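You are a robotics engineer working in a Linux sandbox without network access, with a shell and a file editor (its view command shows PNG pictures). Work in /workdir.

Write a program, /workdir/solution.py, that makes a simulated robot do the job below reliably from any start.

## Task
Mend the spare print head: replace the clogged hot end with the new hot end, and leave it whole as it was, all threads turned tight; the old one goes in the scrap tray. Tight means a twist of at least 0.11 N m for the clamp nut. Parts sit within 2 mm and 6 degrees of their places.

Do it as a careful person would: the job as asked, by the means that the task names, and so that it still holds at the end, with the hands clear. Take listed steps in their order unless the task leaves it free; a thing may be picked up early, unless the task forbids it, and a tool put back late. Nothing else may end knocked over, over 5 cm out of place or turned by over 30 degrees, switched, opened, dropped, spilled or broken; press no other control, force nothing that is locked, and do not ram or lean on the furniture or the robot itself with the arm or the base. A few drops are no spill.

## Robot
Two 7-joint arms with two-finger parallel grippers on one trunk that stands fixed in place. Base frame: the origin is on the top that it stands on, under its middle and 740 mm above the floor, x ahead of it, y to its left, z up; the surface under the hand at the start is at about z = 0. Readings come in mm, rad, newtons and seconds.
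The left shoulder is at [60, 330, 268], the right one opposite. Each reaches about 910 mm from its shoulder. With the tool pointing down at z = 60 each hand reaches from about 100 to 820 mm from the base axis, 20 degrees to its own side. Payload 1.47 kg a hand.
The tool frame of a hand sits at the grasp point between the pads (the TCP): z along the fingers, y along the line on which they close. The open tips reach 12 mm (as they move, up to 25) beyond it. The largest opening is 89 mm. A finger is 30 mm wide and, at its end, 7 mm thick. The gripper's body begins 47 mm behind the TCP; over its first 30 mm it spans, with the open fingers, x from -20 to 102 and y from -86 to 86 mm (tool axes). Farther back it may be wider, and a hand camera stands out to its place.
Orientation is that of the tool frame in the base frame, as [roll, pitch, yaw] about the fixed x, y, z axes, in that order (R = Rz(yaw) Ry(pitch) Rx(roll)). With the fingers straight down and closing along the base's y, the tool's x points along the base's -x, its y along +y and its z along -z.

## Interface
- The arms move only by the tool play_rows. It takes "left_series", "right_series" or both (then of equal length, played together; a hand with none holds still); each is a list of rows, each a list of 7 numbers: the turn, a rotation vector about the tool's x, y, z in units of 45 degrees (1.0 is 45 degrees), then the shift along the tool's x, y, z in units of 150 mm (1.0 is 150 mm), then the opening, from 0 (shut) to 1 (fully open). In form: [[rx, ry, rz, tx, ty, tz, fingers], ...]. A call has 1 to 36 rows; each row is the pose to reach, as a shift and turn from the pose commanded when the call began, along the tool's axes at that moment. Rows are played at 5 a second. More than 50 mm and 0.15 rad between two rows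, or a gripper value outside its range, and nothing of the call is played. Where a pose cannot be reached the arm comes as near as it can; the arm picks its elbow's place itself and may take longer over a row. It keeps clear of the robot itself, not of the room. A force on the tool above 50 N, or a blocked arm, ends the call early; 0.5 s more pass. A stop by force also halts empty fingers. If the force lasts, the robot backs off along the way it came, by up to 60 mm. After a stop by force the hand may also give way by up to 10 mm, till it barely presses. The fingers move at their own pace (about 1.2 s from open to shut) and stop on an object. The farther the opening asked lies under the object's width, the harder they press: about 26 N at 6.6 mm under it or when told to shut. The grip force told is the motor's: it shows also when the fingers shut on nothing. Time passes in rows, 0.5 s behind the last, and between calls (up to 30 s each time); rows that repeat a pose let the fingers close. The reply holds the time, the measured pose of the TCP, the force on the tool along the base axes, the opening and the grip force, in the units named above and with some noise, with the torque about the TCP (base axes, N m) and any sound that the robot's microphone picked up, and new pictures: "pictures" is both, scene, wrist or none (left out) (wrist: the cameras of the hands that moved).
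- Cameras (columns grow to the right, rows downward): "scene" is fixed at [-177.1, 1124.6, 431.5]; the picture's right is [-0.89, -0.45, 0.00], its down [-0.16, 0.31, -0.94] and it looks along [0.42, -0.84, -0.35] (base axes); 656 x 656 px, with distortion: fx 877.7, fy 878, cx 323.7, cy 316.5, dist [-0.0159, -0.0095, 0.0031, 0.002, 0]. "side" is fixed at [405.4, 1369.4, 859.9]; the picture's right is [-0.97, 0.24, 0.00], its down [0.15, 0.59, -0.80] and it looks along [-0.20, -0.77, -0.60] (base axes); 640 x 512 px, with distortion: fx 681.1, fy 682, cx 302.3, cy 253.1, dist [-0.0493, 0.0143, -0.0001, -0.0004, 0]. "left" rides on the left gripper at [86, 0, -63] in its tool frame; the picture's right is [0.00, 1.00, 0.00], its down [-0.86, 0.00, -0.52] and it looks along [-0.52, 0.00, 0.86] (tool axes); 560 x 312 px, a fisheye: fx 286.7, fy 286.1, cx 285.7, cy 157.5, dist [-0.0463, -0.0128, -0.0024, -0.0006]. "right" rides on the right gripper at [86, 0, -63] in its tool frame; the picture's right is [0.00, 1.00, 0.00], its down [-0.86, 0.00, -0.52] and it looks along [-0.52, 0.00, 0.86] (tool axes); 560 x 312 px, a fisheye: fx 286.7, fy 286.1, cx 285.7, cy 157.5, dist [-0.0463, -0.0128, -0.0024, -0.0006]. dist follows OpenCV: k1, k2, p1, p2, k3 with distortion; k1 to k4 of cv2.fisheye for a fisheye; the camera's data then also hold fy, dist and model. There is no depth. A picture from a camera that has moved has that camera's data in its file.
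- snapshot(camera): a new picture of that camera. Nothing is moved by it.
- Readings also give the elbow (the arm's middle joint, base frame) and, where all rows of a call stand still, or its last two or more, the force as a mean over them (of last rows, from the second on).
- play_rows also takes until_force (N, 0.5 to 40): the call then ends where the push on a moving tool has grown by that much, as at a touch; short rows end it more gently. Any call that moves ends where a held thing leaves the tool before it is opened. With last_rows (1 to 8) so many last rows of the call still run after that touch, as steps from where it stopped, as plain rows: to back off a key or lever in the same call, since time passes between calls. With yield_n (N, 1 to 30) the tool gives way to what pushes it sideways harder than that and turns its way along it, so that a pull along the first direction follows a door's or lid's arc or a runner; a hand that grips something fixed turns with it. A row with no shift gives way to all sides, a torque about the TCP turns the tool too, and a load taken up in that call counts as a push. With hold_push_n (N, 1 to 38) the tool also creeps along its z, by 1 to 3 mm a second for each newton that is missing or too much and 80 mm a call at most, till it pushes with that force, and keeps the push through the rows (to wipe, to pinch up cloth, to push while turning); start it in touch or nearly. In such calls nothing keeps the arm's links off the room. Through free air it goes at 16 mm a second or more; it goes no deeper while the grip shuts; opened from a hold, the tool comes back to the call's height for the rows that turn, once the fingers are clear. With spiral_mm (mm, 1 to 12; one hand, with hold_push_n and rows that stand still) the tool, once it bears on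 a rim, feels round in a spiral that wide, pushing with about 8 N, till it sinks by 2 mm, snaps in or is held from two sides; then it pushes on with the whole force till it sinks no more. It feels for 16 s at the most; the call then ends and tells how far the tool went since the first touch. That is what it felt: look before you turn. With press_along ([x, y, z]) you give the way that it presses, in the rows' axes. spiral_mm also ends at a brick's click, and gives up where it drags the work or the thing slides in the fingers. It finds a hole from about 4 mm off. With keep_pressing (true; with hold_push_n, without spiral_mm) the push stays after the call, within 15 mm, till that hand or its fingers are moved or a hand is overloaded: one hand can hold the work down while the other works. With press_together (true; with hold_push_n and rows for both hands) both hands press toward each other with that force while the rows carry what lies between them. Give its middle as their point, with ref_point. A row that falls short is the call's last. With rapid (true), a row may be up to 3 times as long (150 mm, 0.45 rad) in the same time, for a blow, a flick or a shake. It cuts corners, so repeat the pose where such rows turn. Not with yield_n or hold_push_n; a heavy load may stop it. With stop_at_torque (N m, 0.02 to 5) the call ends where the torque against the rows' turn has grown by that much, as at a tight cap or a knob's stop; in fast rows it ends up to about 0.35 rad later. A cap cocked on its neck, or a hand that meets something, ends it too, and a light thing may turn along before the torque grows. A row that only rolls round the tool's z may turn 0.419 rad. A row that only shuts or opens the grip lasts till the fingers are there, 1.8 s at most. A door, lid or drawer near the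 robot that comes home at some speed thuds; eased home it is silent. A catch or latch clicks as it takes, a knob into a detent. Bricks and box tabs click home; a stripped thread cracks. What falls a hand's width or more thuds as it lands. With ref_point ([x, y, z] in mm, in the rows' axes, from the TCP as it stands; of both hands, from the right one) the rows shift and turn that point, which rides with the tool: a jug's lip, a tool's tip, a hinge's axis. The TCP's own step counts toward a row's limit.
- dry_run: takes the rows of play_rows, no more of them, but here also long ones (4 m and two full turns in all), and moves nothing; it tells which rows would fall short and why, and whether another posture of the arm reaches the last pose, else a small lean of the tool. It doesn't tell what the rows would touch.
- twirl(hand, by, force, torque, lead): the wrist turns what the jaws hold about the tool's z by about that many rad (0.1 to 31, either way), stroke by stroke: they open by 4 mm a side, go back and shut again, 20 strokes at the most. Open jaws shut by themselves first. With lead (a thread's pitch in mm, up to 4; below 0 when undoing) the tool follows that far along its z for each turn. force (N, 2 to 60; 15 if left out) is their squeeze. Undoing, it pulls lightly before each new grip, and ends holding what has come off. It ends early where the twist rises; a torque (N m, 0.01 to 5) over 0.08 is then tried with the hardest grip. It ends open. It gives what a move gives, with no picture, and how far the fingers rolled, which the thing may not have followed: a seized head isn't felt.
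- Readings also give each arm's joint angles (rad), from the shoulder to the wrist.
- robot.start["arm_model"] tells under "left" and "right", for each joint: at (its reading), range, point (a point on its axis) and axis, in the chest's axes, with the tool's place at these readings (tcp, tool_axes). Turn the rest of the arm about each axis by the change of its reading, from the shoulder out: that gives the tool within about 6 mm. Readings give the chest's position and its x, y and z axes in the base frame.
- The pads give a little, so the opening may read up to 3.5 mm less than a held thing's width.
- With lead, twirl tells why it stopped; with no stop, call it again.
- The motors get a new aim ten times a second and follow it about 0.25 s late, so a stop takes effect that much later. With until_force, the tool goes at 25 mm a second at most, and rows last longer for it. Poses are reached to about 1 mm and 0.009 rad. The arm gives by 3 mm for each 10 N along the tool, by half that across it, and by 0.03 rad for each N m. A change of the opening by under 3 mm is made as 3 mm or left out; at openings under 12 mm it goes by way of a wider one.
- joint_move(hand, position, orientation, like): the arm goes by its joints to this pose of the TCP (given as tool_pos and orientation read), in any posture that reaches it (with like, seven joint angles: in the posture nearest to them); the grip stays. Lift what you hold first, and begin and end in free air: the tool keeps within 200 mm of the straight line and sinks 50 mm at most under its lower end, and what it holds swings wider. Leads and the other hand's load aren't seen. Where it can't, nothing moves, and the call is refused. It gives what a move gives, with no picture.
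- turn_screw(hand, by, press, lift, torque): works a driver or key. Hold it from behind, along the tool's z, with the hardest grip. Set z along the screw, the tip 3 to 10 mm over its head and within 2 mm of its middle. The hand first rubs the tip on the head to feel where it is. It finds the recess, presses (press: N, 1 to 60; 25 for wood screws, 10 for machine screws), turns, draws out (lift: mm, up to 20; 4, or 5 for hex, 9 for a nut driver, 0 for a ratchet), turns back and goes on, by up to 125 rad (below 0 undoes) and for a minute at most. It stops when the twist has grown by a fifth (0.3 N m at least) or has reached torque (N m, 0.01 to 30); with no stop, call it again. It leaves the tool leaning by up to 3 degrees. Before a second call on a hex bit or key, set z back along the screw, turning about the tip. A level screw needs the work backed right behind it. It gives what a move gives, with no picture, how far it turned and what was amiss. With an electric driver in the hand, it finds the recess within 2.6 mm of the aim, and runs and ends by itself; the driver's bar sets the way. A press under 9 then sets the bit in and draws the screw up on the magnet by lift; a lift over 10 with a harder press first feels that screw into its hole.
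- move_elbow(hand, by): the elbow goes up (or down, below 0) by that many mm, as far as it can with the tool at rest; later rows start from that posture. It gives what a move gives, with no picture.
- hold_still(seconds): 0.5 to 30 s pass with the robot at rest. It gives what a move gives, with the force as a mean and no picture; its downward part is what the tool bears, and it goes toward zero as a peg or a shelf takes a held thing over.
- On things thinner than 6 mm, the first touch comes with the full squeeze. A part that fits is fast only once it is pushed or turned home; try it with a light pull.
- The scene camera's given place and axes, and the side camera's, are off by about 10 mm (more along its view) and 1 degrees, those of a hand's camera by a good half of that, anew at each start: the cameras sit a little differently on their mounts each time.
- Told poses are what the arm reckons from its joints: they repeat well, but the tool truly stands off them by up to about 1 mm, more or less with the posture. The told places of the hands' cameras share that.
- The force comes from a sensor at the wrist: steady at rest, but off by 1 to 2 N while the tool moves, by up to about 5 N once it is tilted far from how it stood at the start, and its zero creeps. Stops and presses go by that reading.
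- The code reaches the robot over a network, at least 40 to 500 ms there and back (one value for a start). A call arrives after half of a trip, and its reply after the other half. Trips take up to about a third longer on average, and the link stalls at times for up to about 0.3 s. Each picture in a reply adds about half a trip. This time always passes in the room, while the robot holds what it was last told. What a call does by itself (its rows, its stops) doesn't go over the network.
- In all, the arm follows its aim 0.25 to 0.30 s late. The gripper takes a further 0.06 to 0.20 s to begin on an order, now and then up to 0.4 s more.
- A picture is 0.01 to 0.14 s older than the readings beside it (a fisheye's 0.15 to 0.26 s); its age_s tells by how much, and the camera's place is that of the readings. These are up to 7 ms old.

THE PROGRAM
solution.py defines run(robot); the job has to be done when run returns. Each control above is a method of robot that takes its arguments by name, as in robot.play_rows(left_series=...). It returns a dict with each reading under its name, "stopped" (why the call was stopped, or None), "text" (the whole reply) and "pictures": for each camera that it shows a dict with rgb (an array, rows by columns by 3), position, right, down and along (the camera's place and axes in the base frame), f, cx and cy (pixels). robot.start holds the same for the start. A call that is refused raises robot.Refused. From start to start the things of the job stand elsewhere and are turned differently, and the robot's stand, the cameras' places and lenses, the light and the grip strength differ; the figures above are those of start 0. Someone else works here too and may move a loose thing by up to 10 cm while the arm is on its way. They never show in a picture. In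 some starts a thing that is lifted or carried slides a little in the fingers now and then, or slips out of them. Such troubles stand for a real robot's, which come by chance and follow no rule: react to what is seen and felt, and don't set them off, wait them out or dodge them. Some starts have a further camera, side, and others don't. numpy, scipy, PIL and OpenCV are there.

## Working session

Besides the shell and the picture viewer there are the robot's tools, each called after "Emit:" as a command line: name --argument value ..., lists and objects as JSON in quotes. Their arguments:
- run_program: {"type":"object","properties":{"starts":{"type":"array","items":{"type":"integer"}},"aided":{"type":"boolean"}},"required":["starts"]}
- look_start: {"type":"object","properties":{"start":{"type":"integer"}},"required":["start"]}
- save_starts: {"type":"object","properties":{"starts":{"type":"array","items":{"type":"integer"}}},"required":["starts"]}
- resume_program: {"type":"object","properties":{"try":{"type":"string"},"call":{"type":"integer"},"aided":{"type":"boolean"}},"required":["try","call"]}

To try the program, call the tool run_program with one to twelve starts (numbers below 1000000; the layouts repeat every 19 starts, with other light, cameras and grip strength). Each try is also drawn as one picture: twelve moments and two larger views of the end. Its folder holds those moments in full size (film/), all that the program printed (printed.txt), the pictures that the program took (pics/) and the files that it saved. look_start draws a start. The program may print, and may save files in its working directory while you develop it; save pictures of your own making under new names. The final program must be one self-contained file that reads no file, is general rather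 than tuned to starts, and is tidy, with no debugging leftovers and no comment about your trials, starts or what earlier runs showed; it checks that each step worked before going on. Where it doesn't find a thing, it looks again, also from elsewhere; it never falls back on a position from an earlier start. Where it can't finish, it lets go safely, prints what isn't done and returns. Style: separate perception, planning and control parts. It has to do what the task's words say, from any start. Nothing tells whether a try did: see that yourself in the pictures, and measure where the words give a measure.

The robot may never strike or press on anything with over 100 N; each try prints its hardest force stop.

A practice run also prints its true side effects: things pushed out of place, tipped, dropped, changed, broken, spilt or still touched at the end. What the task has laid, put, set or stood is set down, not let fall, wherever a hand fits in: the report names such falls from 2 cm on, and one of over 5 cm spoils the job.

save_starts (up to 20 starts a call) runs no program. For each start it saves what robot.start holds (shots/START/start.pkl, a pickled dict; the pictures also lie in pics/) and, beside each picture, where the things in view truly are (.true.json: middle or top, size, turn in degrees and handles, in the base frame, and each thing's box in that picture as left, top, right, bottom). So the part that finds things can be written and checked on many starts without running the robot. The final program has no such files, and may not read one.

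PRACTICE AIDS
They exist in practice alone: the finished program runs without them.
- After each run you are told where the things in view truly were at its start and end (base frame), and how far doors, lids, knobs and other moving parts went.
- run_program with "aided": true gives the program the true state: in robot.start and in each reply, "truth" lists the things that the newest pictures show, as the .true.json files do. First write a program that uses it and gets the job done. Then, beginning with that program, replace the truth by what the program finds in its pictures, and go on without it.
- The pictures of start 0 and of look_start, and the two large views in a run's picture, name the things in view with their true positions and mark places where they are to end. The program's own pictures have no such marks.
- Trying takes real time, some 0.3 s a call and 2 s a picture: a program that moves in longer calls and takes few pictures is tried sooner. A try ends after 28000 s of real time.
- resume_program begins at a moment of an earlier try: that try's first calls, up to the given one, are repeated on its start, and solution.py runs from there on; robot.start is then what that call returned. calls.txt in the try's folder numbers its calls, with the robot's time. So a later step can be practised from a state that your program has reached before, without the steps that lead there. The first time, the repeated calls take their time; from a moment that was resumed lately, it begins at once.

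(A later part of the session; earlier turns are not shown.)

Emit:
run_program --starts '[105,106,107,108,109,111,112,116,120,121,123,132]' --aided true

```text
start 105: the program ran to its end; ended at 1533 s after 805 calls; force stops 0; side effects: none; picture: runs/027_start105/film.png
truly, at the start (base frame, mm): new hot end middle [338.0, 214.0, 11.0], turned 96.0 degrees; fan shroud middle [228.0, 270.0, 50.0], turned -90.0 degrees; clamp nut middle [253.0, 256.0, 70.0], turned -90.0 degrees; clogged hot end middle [209.0, 270.0, 44.0], turned -90.0 degrees; scrap top [133.0, 184.0, 4.0], turned -102.0 degrees; leaflet middle [505.0, 291.0, 133.0], turned -89.0 degrees; ball bearing middle [290.0, -114.0, 16.0], turned -90.0 degrees; ball bearing middle [289.0, -148.0, 15.0], turned 0.0 degrees; ball bearing middle [289.0, -188.0, 15.0], turned 0.0 degrees; scrap tray middle [133.0, 184.0, 13.0], turned -102.0 degrees; ball bearing middle [289.0, -228.0, 15.0], turned 0.0 degrees
truly, at the end (base frame, mm): new hot end middle [210.0, 270.0, 44.0], turned -90.0 degrees; fan shroud middle [228.0, 270.0, 50.0], turned -90.0 degrees; clamp nut middle [253.0, 256.0, 70.0], turned 57.0 degrees; clogged hot end middle [128.0, 182.0, 15.0], turned -162.0 degrees; scrap top [133.0, 184.0, 4.0], turned -102.0 degrees; leaflet middle [506.0, 291.0, 133.0], turned -89.0 degrees; scrap tray middle [133.0, 184.0, 13.0], turned -102.0 degrees; platter middle [260.0, -580.0, 11.0], turned -90.0 degrees
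calls 805 pics 96 real 1450 cpu 161 MB 353

start 106: the program ran to its end; ended at 1431 s after 803 calls; force stops 0; side effects: none; picture: runs/027_start106/film.png
truly, at the start (base frame, mm): new hot end middle [238.0, 272.0, 11.0], turned -47.0 degrees; fan shroud middle [228.0, 370.0, 50.0], turned -90.0 degrees; clamp nut middle [253.0, 356.0, 70.0], turned -90.0 degrees; clogged hot end middle [209.0, 370.0, 44.0], turned -90.0 degrees; scrap top [230.0, 570.0, 4.0], turned -87.0 degrees; ball bearing middle [290.0, -14.0, 16.0], turned -90.0 degrees; ball bearing middle [289.0, -48.0, 15.0], turned 0.0 degrees; ball bearing middle [289.0, -88.0, 15.0], turned 0.0 degrees; ball bearing middle [289.0, -128.0, 15.0], turned 0.0 degrees; axle pin middle [141.0, -30.0, 7.0], turned -170.0 degrees; leaflet middle [479.0, -280.0, 133.0], turned -90.0 degrees; axle pin middle [141.0, -90.0, 7.0], turned -175.0 degrees; scrap tray middle [230.0, 570.0, 13.0], turned -87.0 degrees; axle pin middle [142.0, -150.0, 7.0], turned -180.0 degrees; leaflet middle [403.0, 442.0, 133.0], turned -90.0 degrees
truly, at the end (base frame, mm): new hot end middle [210.0, 370.0, 44.0], turned -90.0 degrees; fan shroud middle [228.0, 370.0, 50.0], turned -90.0 degrees; clamp nut middle [253.0, 356.0, 70.0], turned -121.0 degrees; clogged hot end middle [232.0, 570.0, 15.0], turned 3.0 degrees; scrap top [230.0, 570.0, 4.0], turned -87.0 degrees; leaflet middle [403.0, 442.0, 133.0], turned -90.0 degrees; scrap tray middle [230.0, 570.0, 13.0], turned -87.0 degrees; platter middle [260.0, -480.0, 11.0], turned -90.0 degrees; leaflet middle [479.0, -280.0, 133.0], turned -90.0 degrees
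calls 803 pics 93 real 1421 cpu 186 MB 359

start 107: the program ran to its end; ended at 932 s after 496 calls; force stops 0; side effects: none; picture: runs/027_start107/film.png
truly, at the start (base frame, mm): new hot end middle [18.0, 179.0, 11.0], turned 64.0 degrees; fan shroud middle [228.0, 370.0, 50.0], turned -90.0 degrees; clamp nut middle [253.0, 356.0, 70.0], turned -90.0 degrees; clogged hot end middle [209.0, 370.0, 44.0], turned -90.0 degrees; scrap top [230.0, 570.0, 4.0], turned -87.0 degrees; ball bearing middle [290.0, -14.0, 16.0], turned -90.0 degrees; ball bearing middle [289.0, -48.0, 15.0], turned 0.0 degrees; ball bearing middle [289.0, -88.0, 15.0], turned 0.0 degrees; ball bearing middle [289.0, -128.0, 15.0], turned 0.0 degrees; scrap tray middle [230.0, 570.0, 13.0], turned -87.0 degrees; axle pin middle [141.0, -30.0, 7.0], turned -170.0 degrees; leaflet middle [479.0, -280.0, 133.0], turned -90.0 degrees; axle pin middle [141.0, -90.0, 7.0], turned -175.0 degrees; leaflet middle [441.0, 419.0, 133.0], turned -79.0 degrees
truly, at the end (base frame, mm): new hot end middle [210.0, 370.0, 44.0], turned -90.0 degrees; fan shroud middle [228.0, 370.0, 50.0], turned -90.0 degrees; clamp nut middle [253.0, 356.0, 70.0], turned 28.0 degrees; clogged hot end middle [232.0, 569.0, 15.0], turned 3.0 degrees; scrap top [230.0, 570.0, 4.0], turned -87.0 degrees; leaflet middle [441.0, 419.0, 133.0], turned -79.0 degrees; scrap tray middle [230.0, 570.0, 13.0], turned -87.0 degrees; platter middle [260.0, -480.0, 11.0], turned -90.0 degrees; leaflet middle [479.0, -280.0, 133.0], turned -90.0 degrees; ball bearing middle [290.0, -14.0, 16.0], turned -90.0 degrees
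calls 496 pics 61 real 1025 cpu 118 MB 359

start 108: the program ran to its end; ended at 1164 s after 561 calls; force stops 0; side effects: none; picture: runs/027_start108/film.png
truly, at the start (base frame, mm): new hot end middle [274.0, 343.0, 11.0], turned 47.0 degrees; fan shroud middle [228.0, 270.0, 50.0], turned -90.0 degrees; clamp nut middle [253.0, 256.0, 70.0], turned -90.0 degrees; clogged hot end middle [209.0, 270.0, 44.0], turned -90.0 degrees; scrap top [230.0, 470.0, 4.0], turned -87.0 degrees; leaflet middle [467.0, 298.0, 133.0], turned -81.0 degrees; ball bearing middle [290.0, -114.0, 16.0], turned -90.0 degrees; scrap tray middle [230.0, 470.0, 13.0], turned -87.0 degrees; ball bearing middle [289.0, -148.0, 15.0], turned 0.0 degrees; ball bearing middle [289.0, -188.0, 15.0], turned 0.0 degrees; ball bearing middle [289.0, -228.0, 15.0], turned 0.0 degrees
truly, at the end (base frame, mm): new hot end middle [209.0, 270.0, 44.0], turned 90.0 degrees; fan shroud middle [228.0, 270.0, 50.0], turned -90.0 degrees; clamp nut middle [253.0, 256.0, 70.0], turned 115.0 degrees; clogged hot end middle [229.0, 471.0, 15.0], turned 3.0 degrees; scrap top [230.0, 471.0, 4.0], turned -87.0 degrees; leaflet middle [467.0, 298.0, 133.0], turned -81.0 degrees; scrap tray middle [230.0, 471.0, 13.0], turned -87.0 degrees; platter middle [260.0, -580.0, 11.0], turned -90.0 degrees
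calls 561 pics 71 real 1164 cpu 122 MB 357

start 109: the program ran to its end; ended at 824 s after 485 calls; force stops 0; side effects: none; picture: runs/027_start109/film.png
truly, at the start (base frame, mm): new hot end middle [141.0, 140.0, 11.0], turned -3.0 degrees; fan shroud middle [228.0, 270.0, 50.0], turned -90.0 degrees; clamp nut middle [253.0, 256.0, 70.0], turned -90.0 degrees; clogged hot end middle [209.0, 270.0, 44.0], turned -90.0 degrees; scrap top [230.0, 470.0, 4.0], turned -87.0 degrees; leaflet middle [447.0, 289.0, 133.0], turned -76.0 degrees; ball bearing middle [290.0, -114.0, 16.0], turned -90.0 degrees; ball bearing middle [289.0, -148.0, 15.0], turned 0.0 degrees; ball bearing middle [289.0, -188.0, 15.0], turned 0.0 degrees; ball bearing middle [289.0, -228.0, 15.0], turned 0.0 degrees; scrap tray middle [230.0, 470.0, 13.0], turned -87.0 degrees
truly, at the end (base frame, mm): new hot end middle [141.0, 140.0, 11.0], turned -3.0 degrees; fan shroud middle [296.0, 114.0, 19.0], turned -135.0 degrees; clamp nut middle [320.0, 190.0, 11.0], turned -132.0 degrees; clogged hot end middle [163.0, 315.0, 11.0], turned 169.0 degrees; scrap top [230.0, 470.0, 4.0], turned -87.0 degrees; leaflet middle [447.0, 289.0, 133.0], turned -76.0 degrees; scrap tray middle [230.0, 470.0, 13.0], turned -87.0 degrees; axle pin middle [141.0, -130.0, 7.0], turned -170.0 degrees; ball bearing middle [290.0, -114.0, 16.0], turned -90.0 degrees; ball bearing middle [289.0, -148.0, 15.0], turned 0.0 degrees
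Stopped: the clogged hot end does not get to its place. Not done: put the clogged hot end in the scrap tray; put in the new hot end; put on the fan shroud; put on the clamp nut and tighten it.
calls 485 pics 61 real 963 cpu 150 MB 365

start 111: the program ran to its end; ended at 813 s after 401 calls; force stops 0; side effects: ph old was dropped, not set down; picture: runs/027_start111/film.png
truly, at the start (base frame, mm): new hot end middle [286.0, 204.0, 11.0], turned -33.0 degrees; fan shroud middle [228.0, 320.0, 50.0], turned -90.0 degrees; clamp nut middle [253.0, 306.0, 70.0], turned -90.0 degrees; clogged hot end middle [209.0, 320.0, 44.0], turned -90.0 degrees; scrap top [230.0, 520.0, 4.0], turned -87.0 degrees; scrap tray middle [230.0, 520.0, 13.0], turned -87.0 degrees; ball bearing middle [290.0, -64.0, 16.0], turned -90.0 degrees; ball bearing middle [289.0, -98.0, 15.0], turned 0.0 degrees; ball bearing middle [289.0, -138.0, 15.0], turned 0.0 degrees; ball bearing middle [289.0, -178.0, 15.0], turned 0.0 degrees; leaflet middle [479.0, -330.0, 133.0], turned -90.0 degrees
truly, at the end (base frame, mm): new hot end middle [286.0, 204.0, 11.0], turned -33.0 degrees; fan shroud middle [334.0, 410.0, 19.0], turned -90.0 degrees; clamp nut middle [320.0, 330.0, 11.0], turned 36.0 degrees; clogged hot end middle [164.0, 356.0, 11.0], turned 149.0 degrees; scrap top [230.0, 520.0, 4.0], turned -87.0 degrees; leaflet middle [500.0, 389.0, 133.0], turned -92.0 degrees; scrap tray middle [230.0, 520.0, 13.0], turned -87.0 degrees; ball bearing middle [290.0, -64.0, 16.0], turned -90.0 degrees; ball bearing middle [289.0, -98.0, 15.0], turned 0.0 degrees; axle pin middle [141.0, -80.0, 7.0], turned -170.0 degrees; axle pin middle [141.0, -140.0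, 7.0], turned -175.0 degrees; axle pin middle [142.0, -200.0, 7.0], turned -180.0 degrees
Stopped: the clogged hot end does not get to its place. Not done: put the clogged hot end in the scrap tray; put in the new hot end; put on the fan shroud; put on the clamp nut and tighten it.
calls 401 pics 45 real 862 cpu 119 MB 342

start 112: the program ran to its end; ended at 1218 s after 638 calls; force stops 0; side effects: none; picture: runs/027_start112/film.png
truly, at the start (base frame, mm): new hot end middle [157.0, 155.0, 11.0], turned -115.0 degrees; fan shroud middle [228.0, 270.0, 50.0], turned -90.0 degrees; clamp nut middle [253.0, 256.0, 70.0], turned -90.0 degrees; clogged hot end middle [209.0, 270.0, 44.0], turned -90.0 degrees; scrap top [230.0, 470.0, 4.0], turned -87.0 degrees; leaflet middle [453.0, 266.0, 133.0], turned -74.0 degrees; scrap tray middle [230.0, 470.0, 13.0], turned -87.0 degrees; ball bearing middle [290.0, -114.0, 16.0], turned -90.0 degrees; ball bearing middle [289.0, -148.0, 15.0], turned 0.0 degrees; ball bearing middle [289.0, -188.0, 15.0], turned 0.0 degrees; ball bearing middle [289.0, -228.0, 15.0], turned 0.0 degrees
truly, at the end (base frame, mm): new hot end middle [209.0, 270.0, 44.0], turned -91.0 degrees; fan shroud middle [228.0, 270.0, 50.0], turned -90.0 degrees; clamp nut middle [253.0, 256.0, 70.0], turned 151.0 degrees; clogged hot end middle [230.0, 470.0, 15.0], turned 3.0 degrees; scrap top [230.0, 470.0, 4.0], turned -87.0 degrees; leaflet middle [453.0, 266.0, 133.0], turned -74.0 degrees; scrap tray middle [230.0, 470.0, 13.0], turned -87.0 degrees; platter middle [260.0, -580.0, 11.0], turned -90.0 degrees
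calls 638 pics 77 real 1197 cpu 125 MB 350

start 116: the program ran to its end; ended at 1288 s after 729 calls; force stops 0; side effects: none; picture: runs/027_start116/film.png
truly, at the start (base frame, mm): new hot end middle [362.0, -245.0, 11.0], turned 88.0 degrees; fan shroud middle [112.0, -143.0, 50.0], turned -45.0 degrees; clamp nut middle [139.0, -135.0, 70.0], turned -45.0 degrees; clogged hot end middle [99.0, -156.0, 44.0], turned -45.0 degrees; scrap top [2.0, -187.0, 4.0], turned -92.0 degrees; leaflet middle [353.0, -9.0, 133.0], turned -46.0 degrees; ball bearing middle [507.0, -452.0, 15.0], turned 45.0 degrees; ball bearing middle [479.0, -423.0, 15.0], turned 45.0 degrees; axle pin middle [376.0, -529.0, 7.0], turned -130.0 degrees; axle pin middle [418.0, -572.0, 7.0], turned -135.0 degrees; ball bearing middle [451.0, -395.0, 15.0], turned 45.0 degrees; axle pin middle [333.0, -487.0, 7.0], turned -125.0 degrees; ball bearing middle [427.0, -371.0, 16.0], turned -45.0 degrees; turntable base middle [558.0, -615.0, 30.0], turned -45.0 degrees; leaflet middle [749.0, -425.0, 133.0], turned -45.0 degrees
truly, at the end (base frame, mm): new hot end middle [99.0, -156.0, 44.0], turned -45.0 degrees; fan shroud middle [111.0, -143.0, 50.0], turned -45.0 degrees; clamp nut middle [139.0, -135.0, 70.0], turned -30.0 degrees; clogged hot end middle [-3.0, -184.0, 15.0], turned -32.0 degrees; scrap top [2.0, -187.0, 4.0], turned -92.0 degrees; leaflet middle [353.0, -9.0, 133.0], turned -46.0 degrees; scrap tray middle [2.0, -187.0, 13.0], turned -92.0 degrees; ball bearing middle [427.0, -371.0, 16.0], turned -45.0 degrees; ball bearing middle [451.0, -395.0, 15.0], turned 45.0 degrees; axle pin middle [333.0, -487.0, 7.0], turned -125.0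 degrees; ball bearing middle [479.0, -423.0, 15.0], turned 45.0 degrees; axle pin middle [376.0, -529.0, 7.0], turned -130.0 degrees
calls 729 pics 79 real 1290 cpu 133 MB 354

start 120: the program ran to its end; ended at 1233 s after 703 calls; force stops 0; side effects: none; picture: runs/027_start120/film.png
truly, at the start (base frame, mm): new hot end middle [307.0, -278.0, 11.0], turned 18.0 degrees; fan shroud middle [112.0, -72.0, 50.0], turned -45.0 degrees; clamp nut middle [139.0, -64.0, 70.0], turned -45.0 degrees; clogged hot end middle [99.0, -85.0, 44.0], turned -45.0 degrees; scrap top [35.0, -155.0, 4.0], turned 53.0 degrees; leaflet middle [340.0, 17.0, 133.0], turned -49.0 degrees; axle pin middle [376.0, -459.0, 7.0], turned -130.0 degrees; axle pin middle [333.0, -416.0, 7.0], turned -125.0 degrees; axle pin middle [418.0, -501.0, 7.0], turned -135.0 degrees; ball bearing middle [479.0, -353.0, 15.0], turned 45.0 degrees; ball bearing middle [451.0, -324.0, 15.0], turned 45.0 degrees; ball bearing middle [507.0, -381.0, 15.0], turned 45.0 degrees; ball bearing middle [427.0, -300.0, 16.0], turned -45.0 degrees; turntable base middle [558.0, -545.0, 30.0], turned -45.0 degrees
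truly, at the end (base frame, mm): new hot end middle [99.0, -85.0, 44.0], turned -45.0 degrees; fan shroud middle [112.0, -72.0, 50.0], turned -45.0 degrees; clamp nut middle [139.0, -64.0, 70.0], turned 94.0 degrees; clogged hot end middle [45.0, -144.0, 15.0], turned -38.0 degrees; scrap top [35.0, -155.0, 4.0], turned 53.0 degrees; leaflet middle [340.0, 17.0, 133.0], turned -49.0 degrees; scrap tray middle [35.0, -155.0, 13.0], turned 53.0 degrees; ball bearing middle [427.0, -300.0, 16.0], turned -45.0 degrees; ball bearing middle [451.0, -324.0, 15.0], turned 45.0 degrees
calls 703 pics 87 real 1259 cpu 150 MB 357

start 121: the program ran to its end; ended at 1110 s after 579 calls; force stops 0; side effects: none; picture: runs/027_start121/film.png
truly, at the start (base frame, mm): new hot end middle [40.0, 95.0, 11.0], turned 95.0 degrees; fan shroud middle [122.0, 80.0, 50.0], turned 90.0 degrees; clamp nut middle [97.0, 94.0, 70.0], turned 90.0 degrees; clogged hot end middle [141.0, 80.0, 44.0], turned 90.0 degrees; scrap top [120.0, -120.0, 4.0], turned 93.0 degrees; axle pin middle [209.0, 480.0, 7.0], turned 10.0 degrees; axle pin middle [209.0, 540.0, 7.0], turned 5.0 degrees; axle pin middle [208.0, 600.0, 7.0], turned 0.0 degrees
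truly, at the end (base frame, mm): new hot end middle [140.0, 80.0, 44.0], turned 90.0 degrees; fan shroud middle [122.0, 80.0, 50.0], turned 90.0 degrees; clamp nut middle [97.0, 94.0, 70.0], turned -170.0 degrees; clogged hot end middle [117.0, -123.0, 15.0], turned -147.0 degrees; scrap top [120.0, -120.0, 4.0], turned 93.0 degrees; leaflet middle [-159.0, 147.0, 133.0], turned 91.0 degrees; scrap tray middle [120.0, -120.0, 13.0], turned 93.0 degrees; ball bearing middle [60.0, 464.0, 16.0], turned 90.0 degrees
calls 579 pics 71 real 1271 cpu 200 MB 299

start 123: the program ran to its end; ended at 1050 s after 488 calls; force stops 0; side effects: none; picture: runs/027_start123/film.png
truly, at the start (base frame, mm): new hot end middle [117.0, 197.0, 11.0], turned 85.0 degrees; fan shroud middle [228.0, 170.0, 50.0], turned -90.0 degrees; clamp nut middle [253.0, 156.0, 70.0], turned -90.0 degrees; clogged hot end middle [209.0, 170.0, 44.0], turned -90.0 degrees; scrap top [230.0, 370.0, 4.0], turned -87.0 degrees; leaflet middle [453.0, 274.0, 133.0], turned -75.0 degrees; ball bearing middle [290.0, -214.0, 16.0], turned -90.0 degrees; scrap tray middle [230.0, 370.0, 13.0], turned -87.0 degrees; ball bearing middle [289.0, -248.0, 15.0], turned 0.0 degrees; ball bearing middle [289.0, -288.0, 15.0], turned 0.0 degrees
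truly, at the end (base frame, mm): new hot end middle [209.0, 170.0, 44.0], turned -90.0 degrees; fan shroud middle [228.0, 170.0, 50.0], turned -90.0 degrees; clamp nut middle [253.0, 156.0, 70.0], turned -21.0 degrees; clogged hot end middle [228.0, 370.0, 15.0], turned -177.0 degrees; scrap top [230.0, 370.0, 4.0], turned -87.0 degrees; leaflet middle [453.0, 274.0, 133.0], turned -75.0 degrees; scrap tray middle [230.0, 370.0, 13.0], turned -87.0 degrees; ball bearing middle [290.0, -214.0, 16.0], turned -90.0 degrees; axle pin middle [141.0, -230.0, 7.0], turned -170.0 degrees; platter middle [260.0, -680.0, 11.0], turned -90.0 degrees; leaflet middle [479.0, -480.0, 133.0], turned -90.0 degrees
calls 488 pics 64 real 1093 cpu 121 MB 354

start 132: the program ran to its end; ended at 1153 s after 633 calls; force stops 0; side effects: none; picture: runs/027_start132/film.png
truly, at the start (base frame, mm): new hot end middle [220.0, 137.0, 11.0], turned -67.0 degrees; fan shroud middle [122.0, 80.0, 50.0], turned 90.0 degrees; clamp nut middle [97.0, 94.0, 70.0], turned 90.0 degrees; clogged hot end middle [141.0, 80.0, 44.0], turned 90.0 degrees; scrap top [120.0, -120.0, 4.0], turned 93.0 degrees; axle pin middle [209.0, 480.0, 7.0], turned 10.0 degrees; axle pin middle [209.0, 540.0, 7.0], turned 5.0 degrees; scrap tray middle [120.0, -120.0, 13.0], turned 93.0 degrees; axle pin middle [209.0, 600.0, 7.0], turned 0.0 degrees
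truly, at the end (base frame, mm): new hot end middle [140.0, 80.0, 44.0], turned 90.0 degrees; fan shroud middle [122.0, 80.0, 50.0], turned 90.0 degrees; clamp nut middle [97.0, 94.0, 70.0], turned -145.0 degrees; clogged hot end middle [121.0, -121.0, 15.0], turned 153.0 degrees; scrap top [120.0, -120.0, 4.0], turned 93.0 degrees; scrap tray middle [120.0, -120.0, 13.0], turned 93.0 degrees; leaflet middle [-155.0, 3.0, 133.0], turned 90.0 degrees; ball bearing middle [60.0, 464.0, 16.0], turned 90.0 degrees; axle pin middle [209.0, 480.0, 7.0], turned 10.0 degrees; ball bearing middle [61.0, 498.0, 15.0], turned 180.0 degrees; axle pin middle [209.0, 540.0, 7.0], turned 5.0 degrees; ball bearing middle [61.0, 538.0, 15.0], turned 180.0 degrees
calls 633 pics 80 real 1230 cpu 148 MB 304
```

```bash
cd /workdir; ls runs | tail -30; python3 dev/sum.py 027 2>&1 | head -120
```

```text
025_start84
025_start85
025_start86
025_start90
025_start93
025_start94
026_start100
026_start101
026_start102
026_start103
026_start104
026_start110
026_start113
026_start95
026_start96
026_start97
026_start98
026_start99
027_start105
027_start106
027_start107
027_start108
027_start109
027_start111
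027_start112
027_start116
027_start120
027_start121
027_start123
027_start132
105 low14 u3.45 uinf 14:change_hands  38:unscrew!Slipped('practice') 143:search clamp_nut 175:search clamp_nut 208:search clamp_nut 240:search clamp_nut 272:search clamp_nut 304:search clamp_nut 316:pick!Slipped('practice') 332:search clamp_nut 364:search clamp_nut 396:search clamp_nut i[[0.06,-0.01,0.31,-0.0,0.41,0.06],pic72] i[[0.04,0.03,-0.06,0.0,0.15,-0.03],pic75] i[[0.75,-0.06,0.43,0.26,-0.87,-0.32],pic80] 572:pick!Slipped('practice') 591:search clamp_nut 623:search clamp_nut i[[0.05,0.02,0.05,-0.67,0.19,0.0],pic95]
106 low14 u7.54 uinf 14:change_hands  38:unscrew!Slipped('practice') 142:search clamp_nut 154:unscrew!Slipped('practice') 173:search clamp_nut 205:search clamp_nut 237:search clamp_nut 269:search clamp_nut 301:search clamp_nut 333:search clamp_nut 365:search clamp_nut 397:search clamp_nut 429:search clamp_nut 467:pick!Slipped('practice') 485:search fan_shroud i[[-0.1,-0.01,-0.86,-0.0,-1.37,-0.03],pic82] i[[0.2,0.32,0.31,0.48,-0.05,-0.19],pic87] i[[-0.09,0.0,0.1,-0.6,-0.69,0.0],pic92]
107 low6 u2.06 uinf 14:change_hands  38:unscrew!Slipped('practice') 142:search clamp_nut 154:unscrew!Slipped('practice') 173:search clamp_nut 213:pick!Slipped('practice') 231:search fan_shroud i[[-0.05,0.2,-0.64,-0.0,-1.0,-0.04],pic50] i[[0.3,0.1,0.16,-0.22,-0.3,0.19],pic55] i[[0.02,-0.02,0.17,-0.2,0.46,0.0],pic60]
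108 low7 u7.08 uinf 14:change_hands  180:pick!Slipped('practice') 199:search clogged_end 219:pick!Slipped('practice') 236:search clogged_end 274:pick!Slipped('practice') 292:search new_end 323:search new_end i[[0.1,0.04,0.66,-0.0,0.45,-0.09],pic57] i[[0.07,0.26,1.79,0.0,0.4,0.29],pic60] i[[0.98,0.03,0.99,-0.1,-0.91,0.2],pic65] i[[0.05,0.01,0.14,0.05,0.13,-0.0],pic70]
109 low3 u1.08 uinf 14:change_hands  38:unscrew!Slipped('practice') 143:search clamp_nut 174:search clamp_nut 240:pick!Slipped('practice') 258:search clogged_end 298:travel!OutOfReach('no clear posture for the arm') 299:change_hands  337:travel!OutOfReach('no clear posture for the arm') 338:change_hands  342:travel!OutOfReach('no clear posture for the arm') 343:change_hands  347:travel!OutOfReach('no clear posture for the arm') 348:change_hands  352:travel!OutOfReach('no clear posture for the arm') 353:change_hands  357:travel!OutOfReach('no clear posture for the arm') 358:change_hands  362:travel!OutOfReach('no clear posture for the arm') 363:change_hands  367:travel!OutOfReach('no clear posture for the arm') 368:change_hands  372:travel!OutOfReach('no clear posture for the arm') 373:change_hands  377:travel!OutOfReach('no clear posture for the arm') 378:change_hands  382:travel!OutOfReach('no clear posture for the arm') 383:change_hands  387:travel!OutOfReach('no clear posture for the arm') 388:change_hands  392:travel!OutOfReach('no clear posture for the arm') 393:change_hands  397:travel!OutOfReach('no clear posture for the arm') 398:change_hands  402:travel!OutOfReach('no clear posture for the arm') 403:change_hands  407:travel!OutOfReach('no clear posture for the arm') 408:change_hands  412:travel!OutOfReach('no clear posture for the arm') 413:change_hands  417:travel!OutOfReach('no clear posture for the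 arm') 418:change_hands  422:travel!OutOfReach('no clear posture for the arm') 423:change_hands  427:travel!OutOfReach('no clear posture for the arm') 428:change_hands  432:travel!OutOfReach('no clear posture for the arm') 433:change_hands  437:travel!OutOfReach('no clear posture for the arm') 438:change_hands  442:travel!OutOfReach('no clear posture for the arm') 443:change_hands 
111 low2 u3.31 uinf 14:change_hands  152:pick!Slipped('practice') 170:search fan_shroud 208:pick!Slipped('practice') 227:search clogged_end 240:travel!OutOfReach('no clear posture for the arm') 241:change_hands  274:travel!OutOfReach('no clear posture for the arm') 275:change_hands  279:travel!OutOfReach('no clear posture for the arm') 280:change_hands  284:travel!OutOfReach('no clear posture for the arm') 285:change_hands  289:travel!OutOfReach('no clear posture for the arm') 290:change_hands  294:travel!OutOfReach('no clear posture for the arm') 295:change_hands  299:travel!OutOfReach('no clear posture for the arm') 300:change_hands  304:travel!OutOfReach('no clear posture for the arm') 305:change_hands  309:travel!OutOfReach('no clear posture for the arm') 310:change_hands  314:travel!OutOfReach('no clear posture for the arm') 315:change_hands  319:travel!OutOfReach('no clear posture for the arm') 320:change_hands  324:travel!OutOfReach('no clear posture for the arm') 325:change_hands  329:travel!OutOfReach('no clear posture for the arm') 330:change_hands  334:travel!OutOfReach('no clear posture for the arm') 335:change_hands  339:travel!OutOfReach('no clear posture for the arm') 340:change_hands  344:travel!OutOfReach('no clear posture for the arm') 345:change_hands  349:travel!OutOfReach('no clear posture for the arm') 350:change_hands  354:travel!OutOfReach('no clear posture for the arm')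 355:change_hands  359:travel!OutOfReach('no clear posture for the arm') 360:change_hands  364:travel!OutOfReach('no clear posture for the arm') 365:change_hands  369:travel!OutOfReach('no clear posture for the arm') 370:change_hands  374:travel!OutOfReach('no clear posture for the arm') 375:change_hands  379:travel!OutOfReach('no clear posture for the arm') 380:change_hands 
112 low10 u1.32 uinf 15:change_hands  181:pick!Slipped('practice') 199:search clogged_end 265:slide i[[-0.06,-0.08,-0.26,0.0,-1.07,-0.09],pic38] i[[0.81,-0.11,0.35,-0.07,-1.08,0.12],pic43] 307:pick!Slipped('practice') 326:search clamp_nut 359:search clamp_nut 392:search clamp_nut 424:search clamp_nut 436:pick!Slipped('practice') 453:search clamp_nut 484:search clamp_nut i[[-0.08,0.03,-0.23,-0.59,-1.01,-0.0],pic76]
116 low10 uinf u4.16 18:change_hands  42:unscrew!Slipped('practice') 147:search clamp_nut 178:search clamp_nut 210:search clamp_nut 242:search clamp_nut 274:search clamp_nut 340:pick!Slipped('practice') 358:search clogged_end 370:pick!Slipped('the clogged hot end slipped out of  384:search clogged_end i[[0.1,-0.17,0.51,0.0,0.43,-0.26],pic65] i[[0.07,-0.09,0.49,0.0,0.27,-0.06],pic68] i[[0.6,-0.65,0.41,-1.68,-1.15,0.32],pic73] i[[-0.04,0.02,0.34,0.15,-0.31,0.0],pic78]
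120 low6 u28.42 u16.86 18:change_hands  212:pick!Slipped('practice') 230:search new_end 269:slide i[[0.09,0.14,0.67,-0.0,0.51,-0.05],pic37] i[[0.09,0.03,0.96,0.0,0.49,-0.16],pic40] i[[0.01,-0.07,0.56,0.0,0.25,-0.15],pic43] i[[0.03,0.01,0.56,0.0,0.32,-0.44],pic46] i[[0.05,0.04,0.6,-0.0,0.16,0.06],pic49] i[[0.07,-0.06,0.24,-0.0,0.29,-0.31],pic52] i[[0.1,0.21,0.34,0.0,0.52,-0.14],pic55] i[[0.13,0.0,0.39,0.0,0.61,0.02],pic58] 382:pick!Slipped('practice') 387:home_in(fan_shroud)F 391:search fan_shroud 418:search fan_shroud 429:pick!Slipped('practice') 446:search fan_shroud i[[0.59,0.16,0.5,0.06,-0.45,-0.06],pic81] i[[0.05,0.01,0.56,-0.59,0.72,0.0],pic86]
121 low8 u7.93 u9.01 15:change_hands  153:pick!Slipped('practice') 172:search fan_shroud 204:search fan_shroud i[[-0.07,0.23,-0.87,-0.0,-1.37,0.09],pic41] i[[-0.04,-0.02,-0.56,-0.0,-1.07,0.03],pic44] 318:pick!Slipped('practice') 337:search fan_shroud 369:search fan_shroud 384:home_in(fan_shroud)F 388:search fan_shroud i[[0.26,0.13,0.27,-0.08,-0.16,0.12],pic65] i[[0.03,-0.02,0.4,-0.36,0.73,-0.0],pic70]
123 low6 u3.02 u21.63 14:change_hands  38:unscrew!Slipped('practice') 142:search clamp_nut 183:pick!Slipped('practice') 201:search fan_shroud 239:pick!Slipped('the clogged hot end slipped out of  255:search clogged_end 320:slide i[[-0.11,0.1,-0.47,0.0,-1.39,-0.04],pic50] i[[-0.12,0.15,-0.52,0.0,-1.4,0.22],pic53] i[[0.24,-0.3,0.28,-0.52,-0.39,0.17],pic58] i[[0.04,-0.02,0.07,-0.15,0.84,0.0],pic63]
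132 low8 u2.60 u4.13 16:change_hands  42:unscrew!Slipped('practice') 146:search clamp_nut 197:pick!Slipped('practice') 215:search fan_shroud i[[-0.0,0.15,-0.4,0.0,-0.43,0.03],pic48] i[[-0.01,0.15,-0.47,0.0,-0.91,0.05],pic51] i[[0.29,0.04,0.31,-0.02,-0.29,0.03],pic56] 363:pick!Slipped('practice') 382:search clamp_nut 402:shut_on(clamp_nut)F 405:search clamp_nut 436:search clamp_nut 469:search clamp_nut i[[0.03,-0.04,0.24,0.47,0.57,0.0],pic79]
```

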